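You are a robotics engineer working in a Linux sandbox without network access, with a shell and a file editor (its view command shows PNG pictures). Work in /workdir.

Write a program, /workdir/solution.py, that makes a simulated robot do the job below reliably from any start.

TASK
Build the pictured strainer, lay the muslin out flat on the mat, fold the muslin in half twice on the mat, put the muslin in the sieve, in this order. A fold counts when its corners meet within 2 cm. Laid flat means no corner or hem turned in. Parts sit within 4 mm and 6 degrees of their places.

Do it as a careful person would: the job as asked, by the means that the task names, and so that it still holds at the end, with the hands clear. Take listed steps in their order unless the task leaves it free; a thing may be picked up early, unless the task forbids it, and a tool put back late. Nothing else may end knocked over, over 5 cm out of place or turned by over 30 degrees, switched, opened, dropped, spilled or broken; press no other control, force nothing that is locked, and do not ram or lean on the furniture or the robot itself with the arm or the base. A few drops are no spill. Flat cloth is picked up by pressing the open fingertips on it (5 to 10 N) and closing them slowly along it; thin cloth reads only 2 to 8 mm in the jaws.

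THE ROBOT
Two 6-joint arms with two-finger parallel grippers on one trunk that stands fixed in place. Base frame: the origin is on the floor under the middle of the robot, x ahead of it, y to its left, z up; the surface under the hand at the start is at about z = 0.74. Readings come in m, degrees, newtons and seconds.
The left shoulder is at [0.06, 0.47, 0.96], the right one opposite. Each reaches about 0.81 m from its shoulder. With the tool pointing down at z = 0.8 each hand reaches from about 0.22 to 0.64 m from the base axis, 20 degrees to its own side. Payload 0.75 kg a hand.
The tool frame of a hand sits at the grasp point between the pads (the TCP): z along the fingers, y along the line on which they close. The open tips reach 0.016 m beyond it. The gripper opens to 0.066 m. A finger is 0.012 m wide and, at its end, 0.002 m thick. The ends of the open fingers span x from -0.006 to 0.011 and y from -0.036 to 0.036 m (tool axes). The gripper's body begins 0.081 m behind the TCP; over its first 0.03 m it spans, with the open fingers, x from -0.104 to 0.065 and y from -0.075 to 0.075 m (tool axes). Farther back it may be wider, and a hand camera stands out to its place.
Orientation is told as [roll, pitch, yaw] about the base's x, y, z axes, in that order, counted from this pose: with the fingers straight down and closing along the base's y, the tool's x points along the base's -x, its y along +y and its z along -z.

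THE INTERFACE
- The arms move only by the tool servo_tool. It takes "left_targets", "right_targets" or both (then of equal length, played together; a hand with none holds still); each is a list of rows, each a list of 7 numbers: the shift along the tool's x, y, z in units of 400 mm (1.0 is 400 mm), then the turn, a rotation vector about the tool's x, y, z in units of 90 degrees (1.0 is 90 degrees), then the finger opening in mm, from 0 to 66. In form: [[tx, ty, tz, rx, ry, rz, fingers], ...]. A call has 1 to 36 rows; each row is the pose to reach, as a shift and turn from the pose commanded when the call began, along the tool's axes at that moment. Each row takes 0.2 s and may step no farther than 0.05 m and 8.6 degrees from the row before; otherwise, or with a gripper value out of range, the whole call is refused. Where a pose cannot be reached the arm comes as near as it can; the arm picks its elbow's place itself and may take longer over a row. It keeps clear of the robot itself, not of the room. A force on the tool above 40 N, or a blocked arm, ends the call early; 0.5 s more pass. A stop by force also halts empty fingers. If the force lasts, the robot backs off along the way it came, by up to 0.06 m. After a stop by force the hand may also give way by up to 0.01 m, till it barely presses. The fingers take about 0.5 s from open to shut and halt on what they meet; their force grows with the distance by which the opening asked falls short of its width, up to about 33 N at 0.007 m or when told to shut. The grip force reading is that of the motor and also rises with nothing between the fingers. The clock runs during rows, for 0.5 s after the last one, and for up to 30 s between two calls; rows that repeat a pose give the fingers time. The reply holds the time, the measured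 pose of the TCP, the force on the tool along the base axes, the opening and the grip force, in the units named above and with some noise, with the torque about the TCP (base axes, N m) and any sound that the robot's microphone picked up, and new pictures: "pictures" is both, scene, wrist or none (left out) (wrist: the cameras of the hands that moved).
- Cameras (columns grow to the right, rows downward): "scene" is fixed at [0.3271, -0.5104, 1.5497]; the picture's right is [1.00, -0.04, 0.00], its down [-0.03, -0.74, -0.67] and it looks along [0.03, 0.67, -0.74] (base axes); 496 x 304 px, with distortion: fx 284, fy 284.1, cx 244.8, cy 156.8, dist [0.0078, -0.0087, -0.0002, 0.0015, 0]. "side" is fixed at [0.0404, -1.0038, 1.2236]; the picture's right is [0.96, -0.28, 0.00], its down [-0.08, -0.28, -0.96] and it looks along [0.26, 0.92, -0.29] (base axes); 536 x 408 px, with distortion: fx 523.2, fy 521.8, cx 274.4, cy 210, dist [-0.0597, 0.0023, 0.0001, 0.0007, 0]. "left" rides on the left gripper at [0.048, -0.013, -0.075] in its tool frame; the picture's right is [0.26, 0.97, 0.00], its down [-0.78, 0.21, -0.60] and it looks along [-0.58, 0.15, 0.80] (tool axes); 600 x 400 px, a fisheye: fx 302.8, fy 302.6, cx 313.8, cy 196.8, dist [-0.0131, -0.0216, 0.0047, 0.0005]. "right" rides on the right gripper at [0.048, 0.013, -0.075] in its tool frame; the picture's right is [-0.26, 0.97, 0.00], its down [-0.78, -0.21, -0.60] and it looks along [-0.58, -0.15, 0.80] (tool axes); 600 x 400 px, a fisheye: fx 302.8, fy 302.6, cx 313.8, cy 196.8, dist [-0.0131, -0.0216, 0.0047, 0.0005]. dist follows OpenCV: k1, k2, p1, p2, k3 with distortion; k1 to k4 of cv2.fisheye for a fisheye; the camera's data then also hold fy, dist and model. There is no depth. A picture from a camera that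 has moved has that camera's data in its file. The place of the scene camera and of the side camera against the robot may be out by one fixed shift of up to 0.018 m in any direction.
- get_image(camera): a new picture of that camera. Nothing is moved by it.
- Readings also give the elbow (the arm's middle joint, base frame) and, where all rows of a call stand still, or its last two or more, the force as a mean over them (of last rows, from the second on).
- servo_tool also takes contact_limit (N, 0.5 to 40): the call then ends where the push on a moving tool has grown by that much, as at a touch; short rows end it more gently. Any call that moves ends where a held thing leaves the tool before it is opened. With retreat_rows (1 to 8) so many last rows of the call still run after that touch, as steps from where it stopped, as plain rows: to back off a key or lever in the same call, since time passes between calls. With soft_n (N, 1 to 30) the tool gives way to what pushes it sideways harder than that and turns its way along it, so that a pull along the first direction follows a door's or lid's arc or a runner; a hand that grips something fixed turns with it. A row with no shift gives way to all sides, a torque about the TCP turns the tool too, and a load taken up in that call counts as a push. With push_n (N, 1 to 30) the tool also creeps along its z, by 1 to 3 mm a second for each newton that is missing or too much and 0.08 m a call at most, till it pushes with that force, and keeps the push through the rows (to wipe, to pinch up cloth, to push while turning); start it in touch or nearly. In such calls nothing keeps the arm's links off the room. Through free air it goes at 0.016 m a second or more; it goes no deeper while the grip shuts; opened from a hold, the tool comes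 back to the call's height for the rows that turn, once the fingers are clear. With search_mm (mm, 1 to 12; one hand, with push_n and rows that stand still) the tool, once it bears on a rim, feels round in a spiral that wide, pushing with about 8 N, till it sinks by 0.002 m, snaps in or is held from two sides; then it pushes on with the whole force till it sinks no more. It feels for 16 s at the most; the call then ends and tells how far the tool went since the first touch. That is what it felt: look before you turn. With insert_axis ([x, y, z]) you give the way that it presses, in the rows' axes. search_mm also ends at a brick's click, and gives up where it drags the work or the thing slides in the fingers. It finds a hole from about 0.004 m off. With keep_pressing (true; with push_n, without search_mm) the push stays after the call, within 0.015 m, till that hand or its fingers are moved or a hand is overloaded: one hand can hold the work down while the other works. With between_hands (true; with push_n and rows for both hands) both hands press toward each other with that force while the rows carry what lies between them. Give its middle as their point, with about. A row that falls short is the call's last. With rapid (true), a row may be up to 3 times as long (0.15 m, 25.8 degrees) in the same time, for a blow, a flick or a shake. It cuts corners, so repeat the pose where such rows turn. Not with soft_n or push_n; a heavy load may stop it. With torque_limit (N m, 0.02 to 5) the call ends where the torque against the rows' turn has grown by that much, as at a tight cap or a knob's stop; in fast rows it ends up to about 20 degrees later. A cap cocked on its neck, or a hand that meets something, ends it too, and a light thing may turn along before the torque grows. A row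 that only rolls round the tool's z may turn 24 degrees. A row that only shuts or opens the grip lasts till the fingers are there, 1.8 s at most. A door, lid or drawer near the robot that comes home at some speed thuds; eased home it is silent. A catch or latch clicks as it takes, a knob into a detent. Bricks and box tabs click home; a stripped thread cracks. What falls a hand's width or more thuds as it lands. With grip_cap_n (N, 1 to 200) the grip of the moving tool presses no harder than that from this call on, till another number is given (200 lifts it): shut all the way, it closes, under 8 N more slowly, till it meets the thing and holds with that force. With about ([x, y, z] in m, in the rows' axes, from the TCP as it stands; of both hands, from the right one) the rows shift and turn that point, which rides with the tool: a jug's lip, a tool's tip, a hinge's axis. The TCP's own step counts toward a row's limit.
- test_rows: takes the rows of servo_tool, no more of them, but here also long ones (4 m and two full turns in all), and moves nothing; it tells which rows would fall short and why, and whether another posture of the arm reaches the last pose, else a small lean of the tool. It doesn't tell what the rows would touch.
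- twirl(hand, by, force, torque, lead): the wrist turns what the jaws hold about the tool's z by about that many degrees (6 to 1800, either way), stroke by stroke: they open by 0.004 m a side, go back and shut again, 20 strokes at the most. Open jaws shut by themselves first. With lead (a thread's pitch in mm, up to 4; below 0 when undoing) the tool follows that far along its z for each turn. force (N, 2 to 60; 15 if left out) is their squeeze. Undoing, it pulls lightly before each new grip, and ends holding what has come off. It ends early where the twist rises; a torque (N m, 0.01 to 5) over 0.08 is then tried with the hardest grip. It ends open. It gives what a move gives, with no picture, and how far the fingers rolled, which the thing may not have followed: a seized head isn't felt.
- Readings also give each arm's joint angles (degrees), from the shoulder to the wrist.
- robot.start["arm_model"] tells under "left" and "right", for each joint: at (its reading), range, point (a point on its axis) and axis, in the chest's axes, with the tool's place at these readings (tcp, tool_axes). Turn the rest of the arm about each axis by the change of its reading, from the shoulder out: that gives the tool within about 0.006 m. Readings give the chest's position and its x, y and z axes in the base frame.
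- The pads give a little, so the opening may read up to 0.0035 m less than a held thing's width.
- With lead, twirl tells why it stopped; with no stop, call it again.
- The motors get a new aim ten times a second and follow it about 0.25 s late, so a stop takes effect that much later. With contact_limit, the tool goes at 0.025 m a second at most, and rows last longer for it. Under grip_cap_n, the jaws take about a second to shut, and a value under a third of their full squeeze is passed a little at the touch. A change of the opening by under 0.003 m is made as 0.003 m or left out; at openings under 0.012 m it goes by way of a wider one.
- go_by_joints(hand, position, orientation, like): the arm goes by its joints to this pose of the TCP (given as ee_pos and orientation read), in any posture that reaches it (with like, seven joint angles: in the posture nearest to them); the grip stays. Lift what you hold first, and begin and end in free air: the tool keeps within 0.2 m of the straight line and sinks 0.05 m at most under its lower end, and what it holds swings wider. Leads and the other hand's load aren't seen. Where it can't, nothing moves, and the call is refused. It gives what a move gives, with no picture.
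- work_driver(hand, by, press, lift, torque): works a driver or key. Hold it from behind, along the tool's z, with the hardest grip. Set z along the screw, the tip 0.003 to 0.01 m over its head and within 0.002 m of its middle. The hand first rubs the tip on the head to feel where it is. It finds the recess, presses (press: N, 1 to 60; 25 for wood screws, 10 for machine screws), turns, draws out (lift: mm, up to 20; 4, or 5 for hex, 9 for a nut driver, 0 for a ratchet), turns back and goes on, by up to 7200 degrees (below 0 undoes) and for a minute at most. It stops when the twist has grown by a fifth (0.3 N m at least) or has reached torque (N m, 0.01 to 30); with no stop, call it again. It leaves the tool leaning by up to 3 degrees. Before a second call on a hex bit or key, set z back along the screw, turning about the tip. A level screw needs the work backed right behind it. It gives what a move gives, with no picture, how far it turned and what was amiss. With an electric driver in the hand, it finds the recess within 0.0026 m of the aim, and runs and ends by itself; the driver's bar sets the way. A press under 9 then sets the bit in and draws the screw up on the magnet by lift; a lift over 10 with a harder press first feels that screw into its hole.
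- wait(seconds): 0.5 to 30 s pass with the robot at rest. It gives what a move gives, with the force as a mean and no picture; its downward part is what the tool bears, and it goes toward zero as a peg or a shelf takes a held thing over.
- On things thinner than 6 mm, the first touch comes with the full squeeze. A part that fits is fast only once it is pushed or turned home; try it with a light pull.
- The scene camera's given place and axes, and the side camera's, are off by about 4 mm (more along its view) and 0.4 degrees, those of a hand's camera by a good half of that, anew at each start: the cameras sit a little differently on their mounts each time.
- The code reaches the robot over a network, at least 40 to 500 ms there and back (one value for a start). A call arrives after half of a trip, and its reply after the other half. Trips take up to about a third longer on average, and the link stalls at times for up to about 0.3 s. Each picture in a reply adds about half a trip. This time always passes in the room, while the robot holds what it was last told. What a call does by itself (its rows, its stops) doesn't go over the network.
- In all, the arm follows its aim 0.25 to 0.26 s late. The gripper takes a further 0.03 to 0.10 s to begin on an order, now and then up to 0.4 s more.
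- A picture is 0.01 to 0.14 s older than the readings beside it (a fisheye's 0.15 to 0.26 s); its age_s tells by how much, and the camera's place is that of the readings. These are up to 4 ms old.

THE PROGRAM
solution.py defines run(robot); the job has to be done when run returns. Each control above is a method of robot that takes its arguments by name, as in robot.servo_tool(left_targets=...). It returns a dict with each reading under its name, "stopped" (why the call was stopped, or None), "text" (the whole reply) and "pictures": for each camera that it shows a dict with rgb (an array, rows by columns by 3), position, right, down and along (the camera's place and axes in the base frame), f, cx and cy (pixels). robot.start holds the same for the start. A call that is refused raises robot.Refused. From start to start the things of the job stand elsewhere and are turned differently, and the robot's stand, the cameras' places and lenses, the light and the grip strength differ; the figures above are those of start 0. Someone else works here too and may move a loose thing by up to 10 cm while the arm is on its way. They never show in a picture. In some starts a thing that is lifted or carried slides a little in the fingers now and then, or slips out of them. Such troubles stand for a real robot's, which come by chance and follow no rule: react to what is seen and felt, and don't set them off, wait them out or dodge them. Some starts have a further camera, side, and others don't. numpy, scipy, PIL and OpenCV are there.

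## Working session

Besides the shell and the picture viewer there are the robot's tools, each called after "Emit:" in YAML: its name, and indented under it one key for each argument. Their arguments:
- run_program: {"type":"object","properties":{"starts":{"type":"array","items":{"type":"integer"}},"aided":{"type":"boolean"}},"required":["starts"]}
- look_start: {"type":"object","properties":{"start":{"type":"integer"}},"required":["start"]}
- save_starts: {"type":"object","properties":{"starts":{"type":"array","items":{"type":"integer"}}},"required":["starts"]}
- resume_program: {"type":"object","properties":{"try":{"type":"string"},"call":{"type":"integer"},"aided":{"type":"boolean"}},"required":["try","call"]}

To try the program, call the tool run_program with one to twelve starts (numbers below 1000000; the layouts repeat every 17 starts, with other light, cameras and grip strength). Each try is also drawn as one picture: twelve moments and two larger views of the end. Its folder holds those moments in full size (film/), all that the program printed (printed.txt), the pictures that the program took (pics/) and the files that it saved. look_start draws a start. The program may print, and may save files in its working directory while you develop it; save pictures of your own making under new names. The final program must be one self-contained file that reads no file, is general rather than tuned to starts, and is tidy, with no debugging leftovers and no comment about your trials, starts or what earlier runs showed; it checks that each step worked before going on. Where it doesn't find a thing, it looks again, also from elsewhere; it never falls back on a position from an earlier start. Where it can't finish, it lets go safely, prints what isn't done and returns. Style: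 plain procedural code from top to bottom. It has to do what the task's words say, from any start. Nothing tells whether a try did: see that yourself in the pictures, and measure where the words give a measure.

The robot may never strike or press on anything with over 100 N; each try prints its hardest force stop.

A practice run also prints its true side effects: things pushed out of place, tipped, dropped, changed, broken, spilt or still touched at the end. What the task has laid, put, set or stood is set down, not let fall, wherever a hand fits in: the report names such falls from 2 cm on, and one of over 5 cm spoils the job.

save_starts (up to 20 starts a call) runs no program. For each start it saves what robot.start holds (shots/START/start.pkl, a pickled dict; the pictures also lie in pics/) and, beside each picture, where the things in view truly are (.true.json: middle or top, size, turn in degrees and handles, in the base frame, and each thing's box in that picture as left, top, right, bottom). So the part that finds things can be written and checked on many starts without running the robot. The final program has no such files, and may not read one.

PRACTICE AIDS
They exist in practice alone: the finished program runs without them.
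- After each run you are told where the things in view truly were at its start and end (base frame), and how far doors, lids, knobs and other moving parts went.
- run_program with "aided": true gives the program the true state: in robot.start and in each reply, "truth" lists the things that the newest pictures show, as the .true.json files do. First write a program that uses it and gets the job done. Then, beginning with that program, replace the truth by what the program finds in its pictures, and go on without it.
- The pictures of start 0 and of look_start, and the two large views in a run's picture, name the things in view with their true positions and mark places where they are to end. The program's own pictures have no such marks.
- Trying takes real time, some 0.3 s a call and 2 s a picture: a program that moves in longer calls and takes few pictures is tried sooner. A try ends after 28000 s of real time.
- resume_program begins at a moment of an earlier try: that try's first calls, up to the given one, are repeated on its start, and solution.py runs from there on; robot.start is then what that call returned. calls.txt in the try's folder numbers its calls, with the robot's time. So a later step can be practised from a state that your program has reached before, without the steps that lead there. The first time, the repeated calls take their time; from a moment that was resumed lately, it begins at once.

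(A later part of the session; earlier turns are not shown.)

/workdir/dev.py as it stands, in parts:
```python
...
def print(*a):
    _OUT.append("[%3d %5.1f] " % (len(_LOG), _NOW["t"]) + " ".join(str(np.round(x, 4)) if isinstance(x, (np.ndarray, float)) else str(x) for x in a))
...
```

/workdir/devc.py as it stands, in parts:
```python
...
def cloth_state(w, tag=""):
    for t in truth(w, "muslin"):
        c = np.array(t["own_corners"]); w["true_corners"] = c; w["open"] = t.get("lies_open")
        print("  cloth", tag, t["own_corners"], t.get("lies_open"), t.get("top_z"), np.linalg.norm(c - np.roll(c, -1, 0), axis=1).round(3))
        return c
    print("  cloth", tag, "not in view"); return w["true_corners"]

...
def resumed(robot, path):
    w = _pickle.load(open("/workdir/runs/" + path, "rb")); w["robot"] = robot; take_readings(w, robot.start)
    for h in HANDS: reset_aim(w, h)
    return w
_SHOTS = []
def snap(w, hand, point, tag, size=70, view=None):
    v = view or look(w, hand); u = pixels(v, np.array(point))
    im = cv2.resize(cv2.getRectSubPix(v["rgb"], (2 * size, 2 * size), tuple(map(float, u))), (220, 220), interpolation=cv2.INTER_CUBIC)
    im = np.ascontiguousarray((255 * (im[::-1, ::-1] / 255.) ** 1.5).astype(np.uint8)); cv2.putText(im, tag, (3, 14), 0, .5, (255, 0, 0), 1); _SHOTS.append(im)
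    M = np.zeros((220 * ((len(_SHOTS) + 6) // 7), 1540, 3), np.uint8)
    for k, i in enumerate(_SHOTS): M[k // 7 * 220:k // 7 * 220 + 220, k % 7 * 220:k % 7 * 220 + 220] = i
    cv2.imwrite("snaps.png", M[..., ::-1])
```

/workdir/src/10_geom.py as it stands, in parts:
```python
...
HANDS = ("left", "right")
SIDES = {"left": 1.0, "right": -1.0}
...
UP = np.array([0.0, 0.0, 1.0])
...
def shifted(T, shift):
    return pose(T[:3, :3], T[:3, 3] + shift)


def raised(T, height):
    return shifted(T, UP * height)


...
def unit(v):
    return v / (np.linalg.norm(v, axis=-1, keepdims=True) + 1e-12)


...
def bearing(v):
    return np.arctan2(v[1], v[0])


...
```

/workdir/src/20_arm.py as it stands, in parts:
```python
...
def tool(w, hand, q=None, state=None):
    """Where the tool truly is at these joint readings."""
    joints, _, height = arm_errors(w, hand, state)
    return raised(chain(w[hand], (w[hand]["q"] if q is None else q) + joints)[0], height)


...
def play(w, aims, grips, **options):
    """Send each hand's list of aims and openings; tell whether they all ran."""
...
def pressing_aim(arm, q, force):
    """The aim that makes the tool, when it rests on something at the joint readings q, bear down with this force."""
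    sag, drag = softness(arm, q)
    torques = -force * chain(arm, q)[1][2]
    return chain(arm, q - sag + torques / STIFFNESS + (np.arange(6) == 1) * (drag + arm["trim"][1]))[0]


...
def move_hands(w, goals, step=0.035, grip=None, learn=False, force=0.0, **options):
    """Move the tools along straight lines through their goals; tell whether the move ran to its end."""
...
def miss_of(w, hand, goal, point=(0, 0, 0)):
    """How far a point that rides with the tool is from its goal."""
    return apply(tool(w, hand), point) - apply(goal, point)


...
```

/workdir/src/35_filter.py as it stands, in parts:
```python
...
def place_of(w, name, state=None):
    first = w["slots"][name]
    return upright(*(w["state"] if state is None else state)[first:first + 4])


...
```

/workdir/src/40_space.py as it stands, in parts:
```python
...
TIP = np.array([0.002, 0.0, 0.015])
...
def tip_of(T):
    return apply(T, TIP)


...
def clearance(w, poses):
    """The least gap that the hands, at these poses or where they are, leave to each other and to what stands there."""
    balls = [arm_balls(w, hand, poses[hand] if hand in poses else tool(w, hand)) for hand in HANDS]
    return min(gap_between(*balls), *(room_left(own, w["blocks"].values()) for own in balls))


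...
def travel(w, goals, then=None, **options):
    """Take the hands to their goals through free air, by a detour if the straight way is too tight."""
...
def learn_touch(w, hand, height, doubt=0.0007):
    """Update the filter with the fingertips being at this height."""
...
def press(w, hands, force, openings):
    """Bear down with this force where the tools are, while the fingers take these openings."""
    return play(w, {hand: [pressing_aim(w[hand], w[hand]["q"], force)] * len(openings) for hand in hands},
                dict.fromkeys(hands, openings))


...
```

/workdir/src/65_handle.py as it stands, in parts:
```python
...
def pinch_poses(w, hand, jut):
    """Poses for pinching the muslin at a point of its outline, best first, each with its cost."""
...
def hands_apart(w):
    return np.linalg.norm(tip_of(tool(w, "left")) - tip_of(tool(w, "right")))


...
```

```bash
cd /workdir && sed 's/array//g' runs/013_start2/log.txt | cut -c13-150
```

```text
  cloth  [[0.343, 0.17, 0.756], [0.291, -0.038, 0.757], [0.464, -0.147, 0.741], [0.553, 0.069, 0.746]] 0.94 0.757 [0.214 0.205 0.234 0.233
touch right 5.0 2.6461
gap 0.0298
  cloth down [[0.343, 0.17, 0.756], [0.291, -0.038, 0.757], [0.464, -0.147, 0.741], [0.553, 0.069, 0.746]] 0.94 0.757 [0.214 0.205 0.234 0
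[('right', ([0.3, 0.9, 0.1]), ([-0.3, -0.2,  0.1])), ('left', ([-0. ,  0.9,  1.5]), ([-3.8,  4.1,  0.4]))]
  cloth held [[0.343, 0.17, 0.756], [0.291, -0.038, 0.757], [0.464, -0.147, 0.741], [0.553, 0.069, 0.746]] 0.94 0.757 [0.214 0.205 0.234 0
[('right', ([0.4, 0.9, 0.2]), ([ 0.4 ,  0.67, -0.63])), ('left', ([0.1, 0.6, 0.8]), ([ 1.73, -2.45, 13.62]))]
  cloth pressed [[0.343, 0.17, 0.756], [0.291, -0.038, 0.757], [0.464, -0.147, 0.741], [0.553, 0.069, 0.746]] 0.94 0.757 [0.214 0.205 0.23
[('right', ([-0.1, -1.1,  0. ]), ([ 1.04,  0.79, 11.45])), ('left', ([-0. ,  0.6,  0.8]), ([ 2.62, -3.14, 12.56]))]
  cloth swept [[0.339, 0.162, 0.756], [0.273, -0.048, 0.759], [0.459, -0.151, 0.741], [0.552, 0.07, 0.745]] 0.97 0.759 [0.22  0.213 0.24  
[('right', ([ 2.8, -0.8, -0.1]), ([0.8, 0.2, 1.7]))]
  cloth swept [[0.335, 0.159, 0.756], [0.233, -0.062, 0.744], [0.456, -0.152, 0.741], [0.552, 0.07, 0.745]] 0.98 0.756 [0.244 0.24  0.242 
[('right', ([ 0.9, -1. , -1.8]), ([-0.8,  0.9,  2.3]))]
  cloth up [[0.336, 0.16, 0.756], [0.254, -0.055, 0.76], [0.456, -0.15, 0.741], [0.552, 0.07, 0.745]] 0.96 0.76 [0.23  0.224 0.24  0.234]
[('right', ([-1.1, -0.9, 58.4]), ([ 0.1, -0.4,  0.2])), ('left', ([0.3, 1.1, 0.9]), ([ 1.3, -2.3, 12.6]))]
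  cloth pressed [[0.336, 0.16, 0.756], [0.254, -0.055, 0.761], [0.456, -0.15, 0.741], [0.552, 0.07, 0.745]] 0.96 0.761 [0.23  0.224 0.24  
[('right', ([-0.7, -1.4, -0.1]), ([ 0.86,  1.25, 12.37])), ('left', ([0.3, 1.1, 0.9]), ([ 2.07, -2.38, 11.64]))]
  cloth swept [[0.336, 0.157, 0.756], [0.248, -0.057, 0.761], [0.456, -0.15, 0.741], [0.552, 0.07, 0.745]] 0.96 0.761 [0.231 0.229 0.24  0
[('right', ([ 3.3, -1.6, -0.2]), ([2.8, 1.8, 3.7]))]
  cloth swept [[0.334, 0.155, 0.756], [0.232, -0.063, 0.741], [0.453, -0.149, 0.741], [0.551, 0.07, 0.745]] 0.96 0.756 [0.241 0.237 0.24  
[('right', ([15.6,  0.3, -1. ]), ([15.9,  8.9, -4.2]))]
  cloth up [[0.334, 0.155, 0.757], [0.243, -0.065, 0.747], [0.453, -0.149, 0.741], [0.551, 0.07, 0.745]] 0.95 0.757 [0.238 0.226 0.24  0.2
[('right', ([-1.3,  1. , 59.9]), ([-1.5, -2.3, -1.6])), ('left', ([0.3, 1.1, 0.9]), ([ 0. , -1.2, 12.3]))]
gap 0.035
  cloth down [[0.334, 0.155, 0.757], [0.243, -0.065, 0.748], [0.452, -0.148, 0.741], [0.551, 0.07, 0.745]] 0.95 0.757 [0.238 0.225 0.239 0
[('left', ([ 1. , -1.2,  0.8]), ([ 0.8, -0.9, -0.1])), ('right', ([1. , 0.9, 0.3]), ([-0.2, -1.2,  0.8]))]
  cloth held [[0.334, 0.155, 0.757], [0.243, -0.065, 0.748], [0.452, -0.148, 0.741], [0.551, 0.07, 0.745]] 0.95 0.757 [0.238 0.225 0.239 0
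[('left', ([ 0.9, -1.2,  0.8]), ([ 0.78, -1.31,  0.36])), ('right', ([1. , 0.6, 0.2]), ([ 1.26,  1.31, 12.51]))]
  cloth pressed [[0.334, 0.155, 0.757], [0.242, -0.065, 0.748], [0.452, -0.148, 0.741], [0.551, 0.07, 0.745]] 0.95 0.757 [0.239 0.226 0.23
[('left', ([-1. ,  0.6,  0.1]), ([-1.16,  1.71,  4.41])), ('right', ([1.1, 0.6, 0.2]), ([ 0.35,  0.61, 15.06]))]
  cloth swept [[0.327, 0.169, 0.756], [0.241, -0.059, 0.751], [0.452, -0.148, 0.741], [0.544, 0.073, 0.746]] 0.96 0.756 [0.244 0.229 0.239
[('left', ([ 0.5, -3.3,  0.4]), ([ 2. , -3.1,  7.8]))]
  cloth swept [[0.326, 0.173, 0.754], [0.238, -0.051, 0.751], [0.452, -0.148, 0.741], [0.539, 0.077, 0.746]] 0.95 0.755 [0.241 0.235 0.241
[('left', ([-0.2, -0.4, -0.2]), ([-1.3,  0.9, -0.2]))]
  cloth up [[0.335, 0.164, 0.755], [0.238, -0.051, 0.751], [0.452, -0.148, 0.741], [0.539, 0.077, 0.746]] 0.94 0.755 [0.236 0.235 0.241 0.
[('left', ([ 0.2,  0.7, 61.8]), ([-1. ,  1.1,  0.1])), ('right', ([1.1, 0.6, 0.2]), ([-0.7,  0.1, 15.8]))]
  cloth pressed [[0.335, 0.164, 0.756], [0.238, -0.051, 0.751], [0.452, -0.148, 0.741], [0.539, 0.077, 0.746]] 0.94 0.756 [0.236 0.235 0.2
[('left', ([-0.2, -0.1,  0. ]), ([-0.33, -0.64,  6.16])), ('right', ([1.1, 0.6, 0.2]), ([ 0.04,  0.8 , 14.78]))]
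  cloth swept [[0.328, 0.171, 0.755], [0.238, -0.05, 0.751], [0.452, -0.147, 0.741], [0.539, 0.077, 0.746]] 0.95 0.755 [0.239 0.235 0.24  
[('left', ([-1. , -3. ,  0.6]), ([ 0.2, -1.2,  3.8]))]
  cloth swept [[0.317, 0.183, 0.744], [0.237, -0.045, 0.752], [0.451, -0.147, 0.741], [0.537, 0.078, 0.746]] 0.94 0.756 [0.242 0.237 0.241
[('left', ([-0.1, -4.1,  0.8]), ([ 0. , -1. ,  5.2]))]
  cloth up [[0.333, 0.17, 0.749], [0.237, -0.045, 0.752], [0.451, -0.147, 0.741], [0.537, 0.078, 0.746]] 0.93 0.76 [0.235 0.237 0.241 0.22
[('left', ([-0.1,  0.3, 59.6]), ([-1.3,  0.9, -0.2])), ('right', ([1.1, 0.7, 0.2]), ([-1.8,  0.3, 15. ]))]
```

View /workdir/runs/013_start2/snaps.png

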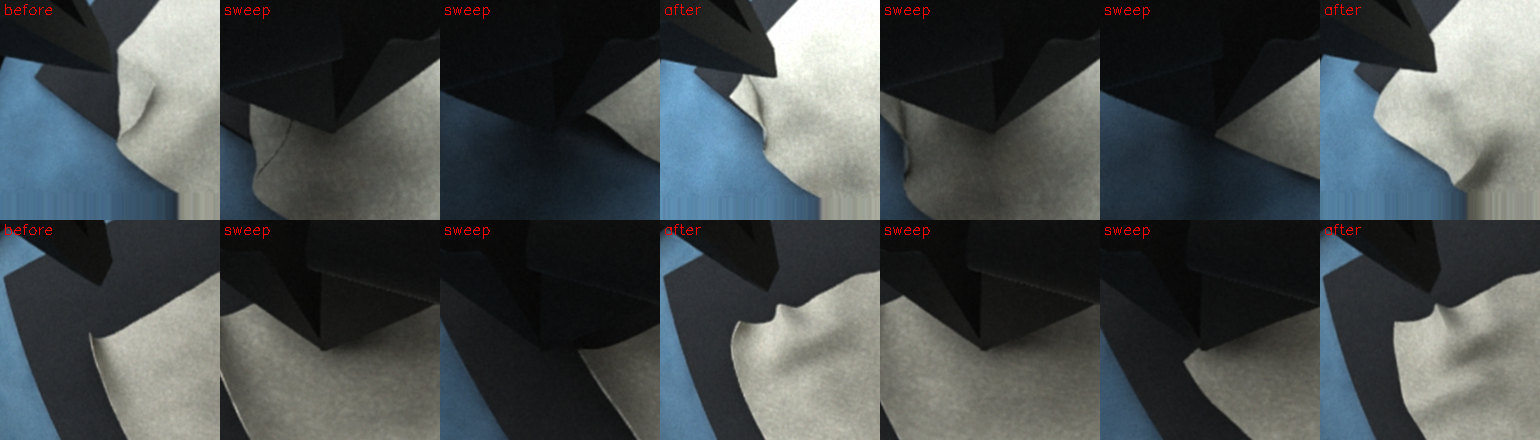

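```bash
cd /workdir && sed -i 's/(np.arange(6) == 1) \* (drag + arm\["trim"\]\[1\])/0.5 * drag * (np.arange(6) == 1)/' src/20_arm.py && cat > t6.py <<'E'

def run(robot):
    global PINCH_INSET
    w = resumed(robot, "010_start2/ck_043.pkl"); mat = place_of(w, "mat")
    w["blocks"] = {}
    C = cloth_state(w); Q = np.array([[0.3346,0.1725,0.744],[0.2528,-0.0635,0.744],[0.4669,-0.1449,0.744],[0.5575,0.0688,0.744]]); mid = Q.mean(0)
    learn_touch(w, "right", tip_of(tool(w, "right"))[2] - .005)
    def state(tag): cloth_state(w, tag); print([(h[0], (miss_of(w, h, P[h], TIP) * 1e3).round(1), w[h]["force"], w[h]["opening"], w["reply"][h + "_grasp_force"]) for h in P])
    for pts, op, PINCH_INSET, fin in (((Q[3], Q[2]), 30., .025, (3., 1.5)), (((Q[0] + Q[3]) / 2, (Q[1] + Q[2]) / 2), 30., .021, (2., 0.))):
        pts = dict(zip(HANDS, pts)); fin = dict(zip(HANDS, fin))
        P = {h: pinch_poses(w, h, {"point": pts[h], "inward": bearing(mid - pts[h])})[0][1] for h in HANDS}; print("gap", clearance(w, P))
        def shots(tag):
            for h in HANDS: snap(w, h, tip_of(tool(w, h)) if tag == "lift" else tip_of(P[h]), h[0] + tag + " %.1f" % (w[h]["opening"] * 1e3), 100)
        travel(w, {h: raised(P[h], .07) for h in HANDS}, {h: [raised(P[h], .012)] for h in HANDS}, grip=op, learn=True)
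        move_hands(w, {h: [P[h]] for h in HANDS}, step=.006); press(w, HANDS, 6, [op] * 2); state("pressed"); shots("pr")
        play(w, {h: [w[h]["aim"]] * 5 for h in HANDS}, {h: [24., 19., 14., fin[h], fin[h]] for h in HANDS}); state("shut")
        move_hands(w, {h: [raised(P[h], .05)] for h in HANDS}, step=.015); state("lifted"); shots("lift")
        along = unit(tip_of(P["left"]) - tip_of(P["right"]))
        for e in (0, .008, .016):
            move_hands(w, {h: [shifted(P[h], UP * .05 + SIDES[h] * along * e)] for h in HANDS}, step=.004); print("lag", e, np.linalg.norm(tip_of(P["left"]) - tip_of(P["right"])) + 2 * e - hands_apart(w), [(w[h]["force"], w[h]["opening"]) for h in HANDS])
            if e > 0 and (w["left"]["force"][1] < -4): break
        state("stretched")
        move_hands(w, {h: [raised(P[h], .004)] for h in HANDS}, step=.015)
        play(w, {h: [w[h]["aim"]] * 3 for h in HANDS}, {h: [15., 36., 36.] for h in HANDS})
        move_hands(w, {h: [raised(P[h], .04)] for h in HANDS}, step=.015, grip=66.); state("up"); shots("up"); _SHOTS.append(_SHOTS[-1] * 0)
E
./mk t6.py
```

```text
(no output)
```

Emit:
resume_program:
  try: "010_start2"
  call: 43
  aided: true

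```text
start 2: the program ran to its end; ended at 221 s after 38 calls; force stops 0; side effects: none; picture: runs/014_start2/film.png
truly, at the start (base frame, m): strainer base middle [0.298, 0.404, 0.748], turned -93.0 degrees; drip dish middle [0.596, 0.55, 0.76], turned -85.0 degrees; catch can middle [0.511, 0.578, 0.774], turned -85.0 degrees; strainer post middle [0.517, 0.694, 0.81], turned -85.0 degrees; strainer post middle [0.521, 0.649, 0.81], turned -85.0 degrees; strainer post middle [0.577, 0.699, 0.81], turned -85.0 degrees; strainer post middle [0.581, 0.654, 0.81], turned -85.0 degrees; tin hopper middle [0.342, 0.697, 0.784], turned -93.0 degrees; sieve middle [0.535, 0.376, 0.757], turned -98.0 degrees; muslin middle [0.555, -0.253, 0.754], its own corners [[0.544, -0.183, 0.741], [0.49, -0.228, 0.741], [0.584, -0.291, 0.767], [0.629, -0.221, 0.741]], 22% lying open; mat top [0.41, 0.046, 0.744], turned -109.0 degrees; sieve top [0.535, 0.376, 0.744], turned -98.0 degrees; mat middle [0.41, 0.046, 0.742], turned -109.0 degrees; hopper board middle [0.342, 0.697, 0.772], turned -93.0 degrees; yellow t-shirt middle [0.542, 0.881, 0.773], its own corners (two of the hem, then the upper outer ends) [[0.557, 0.925, 0.741], [0.562, 0.87, 0.741], [0.561, 0.782, 0.741], [0.491, 0.926, 0.741]], the middle of its top edge [0.54, 0.851, 0.797], 19% lying open
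truly, at the end (base frame, m): strainer base middle [0.298, 0.404, 0.748], turned -93.0 degrees; drip dish middle [0.596, 0.55, 0.76], turned -85.0 degrees; catch can middle [0.511, 0.578, 0.774], turned -85.0 degrees; strainer post middle [0.517, 0.694, 0.81], turned -85.0 degrees; strainer post middle [0.521, 0.649, 0.81], turned -85.0 degrees; strainer post middle [0.577, 0.699, 0.81], turned -85.0 degrees; strainer post middle [0.581, 0.654, 0.81], turned -85.0 degrees; tin hopper middle [0.342, 0.697, 0.784], turned -93.0 degrees; sieve middle [0.535, 0.376, 0.757], turned -98.0 degrees; muslin middle [0.413, 0.032, 0.749], its own corners [[0.369, 0.185, 0.752], [0.312, -0.019, 0.756], [0.484, -0.116, 0.748], [0.53, 0.107, 0.745]], 79% lying open; mat top [0.41, 0.046, 0.744], turned -109.0 degrees; sieve top [0.535, 0.376, 0.744], turned -98.0 degrees; mat middle [0.41, 0.046, 0.742], turned -109.0 degrees; leaflet middle [0.841, 0.291, 0.873], turned -107.0 degrees
wall 195 cpu 1 ] [('l', array([-1.9,  0.4, 34.9]), array([ 2. , -1.3,  0. ]), 0.0659, 0.1), ('r', array([-0.2, -0.9, 36.3]), array([ 2.4,  2.4, -0.2]), 0.0657, 0.0)]
```

```bash
cd /workdir && sed 's/array//g' runs/014_start2/log.txt | cut -c13-170
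```

```text
  cloth  [[0.343, 0.17, 0.756], [0.291, -0.038, 0.757], [0.464, -0.147, 0.741], [0.553, 0.069, 0.746]] 0.94 0.757 [0.214 0.205 0.234 0.233]
touch right 5.0 2.6461
gap 0.0499
  cloth pressed [[0.343, 0.17, 0.756], [0.291, -0.038, 0.757], [0.467, -0.148, 0.741], [0.553, 0.069, 0.744]] 0.94 0.757 [0.214 0.208 0.233 0.233]
[('l', ([0.5, 0.8, 0. ]), ([ 5.9, -3.2, 10.2]), 0.03, 0.1), ('r', ([0.5, 0.3, 0.1]), ([-0.5, -0.9,  8.9]), 0.0296, 0.2)]
  cloth shut [[0.345, 0.166, 0.757], [0.292, -0.039, 0.757], [0.457, -0.138, 0.745], [0.54, 0.064, 0.744]] 0.92 0.757 [0.212 0.193 0.218 0.22 ]
[('l', ([-0.9,  0.8,  0.3]), ([ 0.97, -1.25,  7.36]), 0.0038, 3.7), ('r', ([-0.6,  1.1,  0.3]), ([0.49, 0.36, 8.31]), 0.0017, 2.4)]
stopped: stopped in row 3 (right hand): the held thing left the tool; the commanded pose is now the measured one
  cloth lifted [[0.345, 0.166, 0.757], [0.292, -0.04, 0.757], [0.463, -0.145, 0.745], [0.538, 0.063, 0.755]] 0.92 0.768 [0.213 0.201 0.221 0.219]
[('l', ([-0.4,  0.8, 16.8]), ([ 1. , -0.2, -0.8]), 0.0025, 0.1), ('r', ([ 1. ,  2.1, 18.1]), ([ 2.3,  2.3, -0.1]), 0.0006, 0.0)]
lag 0 -0.0012 [(([ 4.6, -3.8, -0.9]), 0.0025), (([-1.1, -0.4,  0.1]), 0.0006)]
lag 0.008 -0.001 [(([-0.9,  0.5, -0.3]), 0.0025), (([-1.1, -1. ,  0.1]), 0.0006)]
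lag 0.016 -0.0004 [(([-2.6,  1.3,  0.1]), 0.0025), (([ 2.2,  2.4, -0.6]), 0.0006)]
  cloth stretched [[0.344, 0.168, 0.757], [0.296, -0.04, 0.757], [0.48, -0.137, 0.748], [0.541, 0.079, 0.782]] 0.94 0.795 [0.213 0.208 0.227 0.218]
[('l', ([ 2.2, 15.7, 44. ]), ([-2.6,  1.3,  0.1]), 0.0025, 0.1), ('r', ([ -6.6, -15.8,  45.6]), ([ 2.2,  2.4, -0.6]), 0.0006, 0.1)]
  cloth up [[0.347, 0.17, 0.756], [0.297, -0.04, 0.757], [0.481, -0.139, 0.748], [0.541, 0.069, 0.745]] 0.93 0.757 [0.216 0.209 0.217 0.219]
[('l', ([-0.2,  1.2, 33.3]), ([ 4.6, -3.2,  0.1]), 0.0657, 0.0), ('r', ([-1.1, -1.5, 36.2]), ([ 1.5,  1. , -0.1]), 0.0657, 0.1)]
gap 0.0388
  cloth pressed [[0.347, 0.17, 0.756], [0.297, -0.04, 0.757], [0.481, -0.139, 0.748], [0.541, 0.069, 0.745]] 0.93 0.757 [0.216 0.209 0.217 0.219]
[('l', ([-0.3,  1.1,  0.3]), ([ 2.5, -3.8,  5. ]), 0.0294, 0.0), ('r', ([-0. , -0.5,  0. ]), ([-1.4, -0.7,  2.8]), 0.0299, 0.4)]
  cloth shut [[0.348, 0.17, 0.756], [0.298, -0.039, 0.757], [0.48, -0.135, 0.748], [0.543, 0.071, 0.745]] 0.9 0.758 [0.215 0.206 0.215 0.219]
[('l', ([1. , 2.6, 0.2]), ([ 1.68, -0.6 ,  7.39]), 0.0029, 4.9), ('r', ([-0. , -1.2,  0.4]), ([-0.64, -0.72,  7.62]), 0.0023, 3.2)]
stopped: stopped in row 4 (right hand): the held thing left the tool; the commanded pose is now the measured one
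  cloth lifted [[0.351, 0.174, 0.754], [0.3, -0.037, 0.757], [0.48, -0.135, 0.748], [0.544, 0.08, 0.745]] 0.89 0.781 [0.217 0.205 0.224 0.215]
[('l', ([ 0.4,  1.2, 24.8]), ([ 0.6,  0.8, -2.3]), 0.0022, 3.1), ('r', ([ 0.4, -0.5, 25.2]), ([-0.3, -0.4, -1.8]), 0.0, 18.3)]
lag 0 -0.0019 [(([-0.8,  0.4, -0.1]), 0.0022), (([-0.1,  1.1, -1.1]), 0.0)]
lag 0.008 -0.0001 [(([-2.4,  1.1, -1.2]), 0.0022), (([2.1, 2.7, 0.2]), 0.0)]
lag 0.016 -0.0001 [(([ 1.2, -2.4, -0.3]), 0.0022), (([ 2.4,  1.7, -1. ]), 0.0)]
  cloth stretched [[0.364, 0.187, 0.75], [0.308, -0.021, 0.757], [0.484, -0.116, 0.748], [0.534, 0.1, 0.744]] 0.84 0.799 [0.216 0.2   0.222 0.191]
[('l', ([ 2.5, 15.7, 42.5]), ([ 1.2, -2.4, -0.3]), 0.0022, 2.8), ('r', ([ -5.8, -15.4,  47.4]), ([ 2.4,  1.7, -1. ]), 0.0, 18.5)]
stopped: stopped in row 8 (left hand): the held thing left the tool; the commanded pose is now the measured one
  cloth up [[0.369, 0.185, 0.752], [0.312, -0.019, 0.756], [0.484, -0.116, 0.748], [0.53, 0.107, 0.745]] 0.79 0.766 [0.212 0.198 0.228 0.179]
[('l', ([-1.9,  0.4, 34.9]), ([ 2. , -1.3,  0. ]), 0.0659, 0.1), ('r', ([-0.2, -0.9, 36.3]), ([ 2.4,  2.4, -0.2]), 0.0657, 0.0)]
```

View /workdir/runs/014_start2/snaps.png

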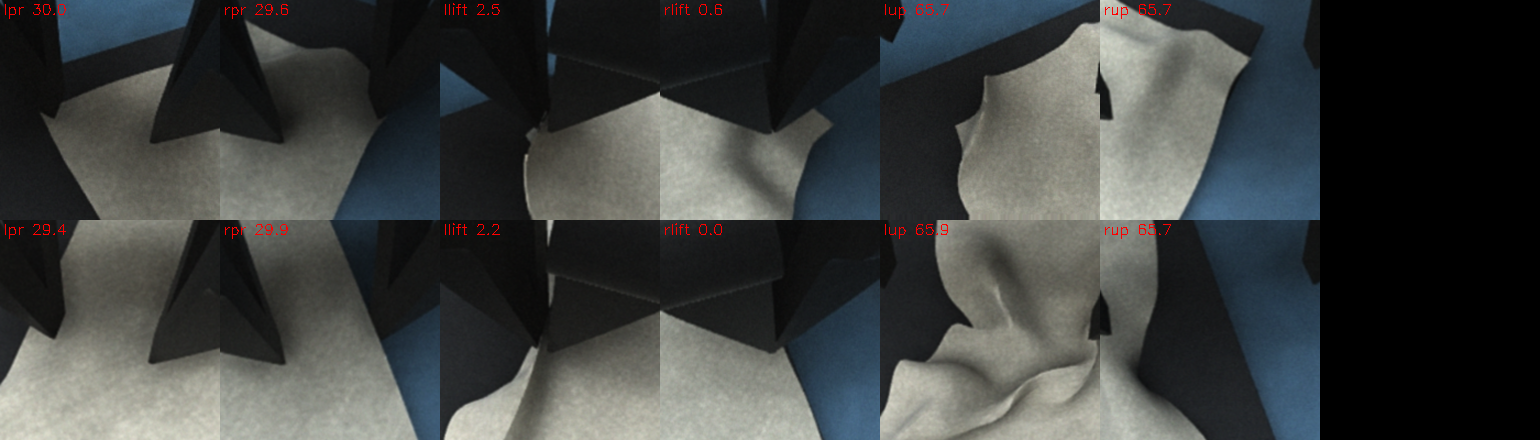

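```bash
cd /workdir && cat > mm.py <<'E'
import sys,glob,cv2,numpy as np
# one row of maps for each start: mm.py run scale starts...
run,sc=sys.argv[1],float(sys.argv[2]);rows=[]
for s in sys.argv[3:]:
    ims=[cv2.resize(cv2.imread(f),None,fx=sc,fy=sc,interpolation=cv2.INTER_AREA) for f in sorted(glob.glob(f'runs/{run}_start{s}/map_*.png'))]
    cv2.putText(ims[0],s,(3,ims[0].shape[0]-5),0,.6,(0,0,255),2)
    n=1600//ims[0].shape[1]
    rows+=[np.hstack(ims[k:k+n]) for k in range(0,len(ims),n)]
W=max(r.shape[1] for r in rows);cv2.imwrite('v/a.png',np.vstack([np.pad(r,((0,0),(0,W-r.shape[1]),(0,0))) for r in rows]))
E
python3 mm.py 010 .55 0 3 5 6 8 10 11
```

```text
(no output)
```

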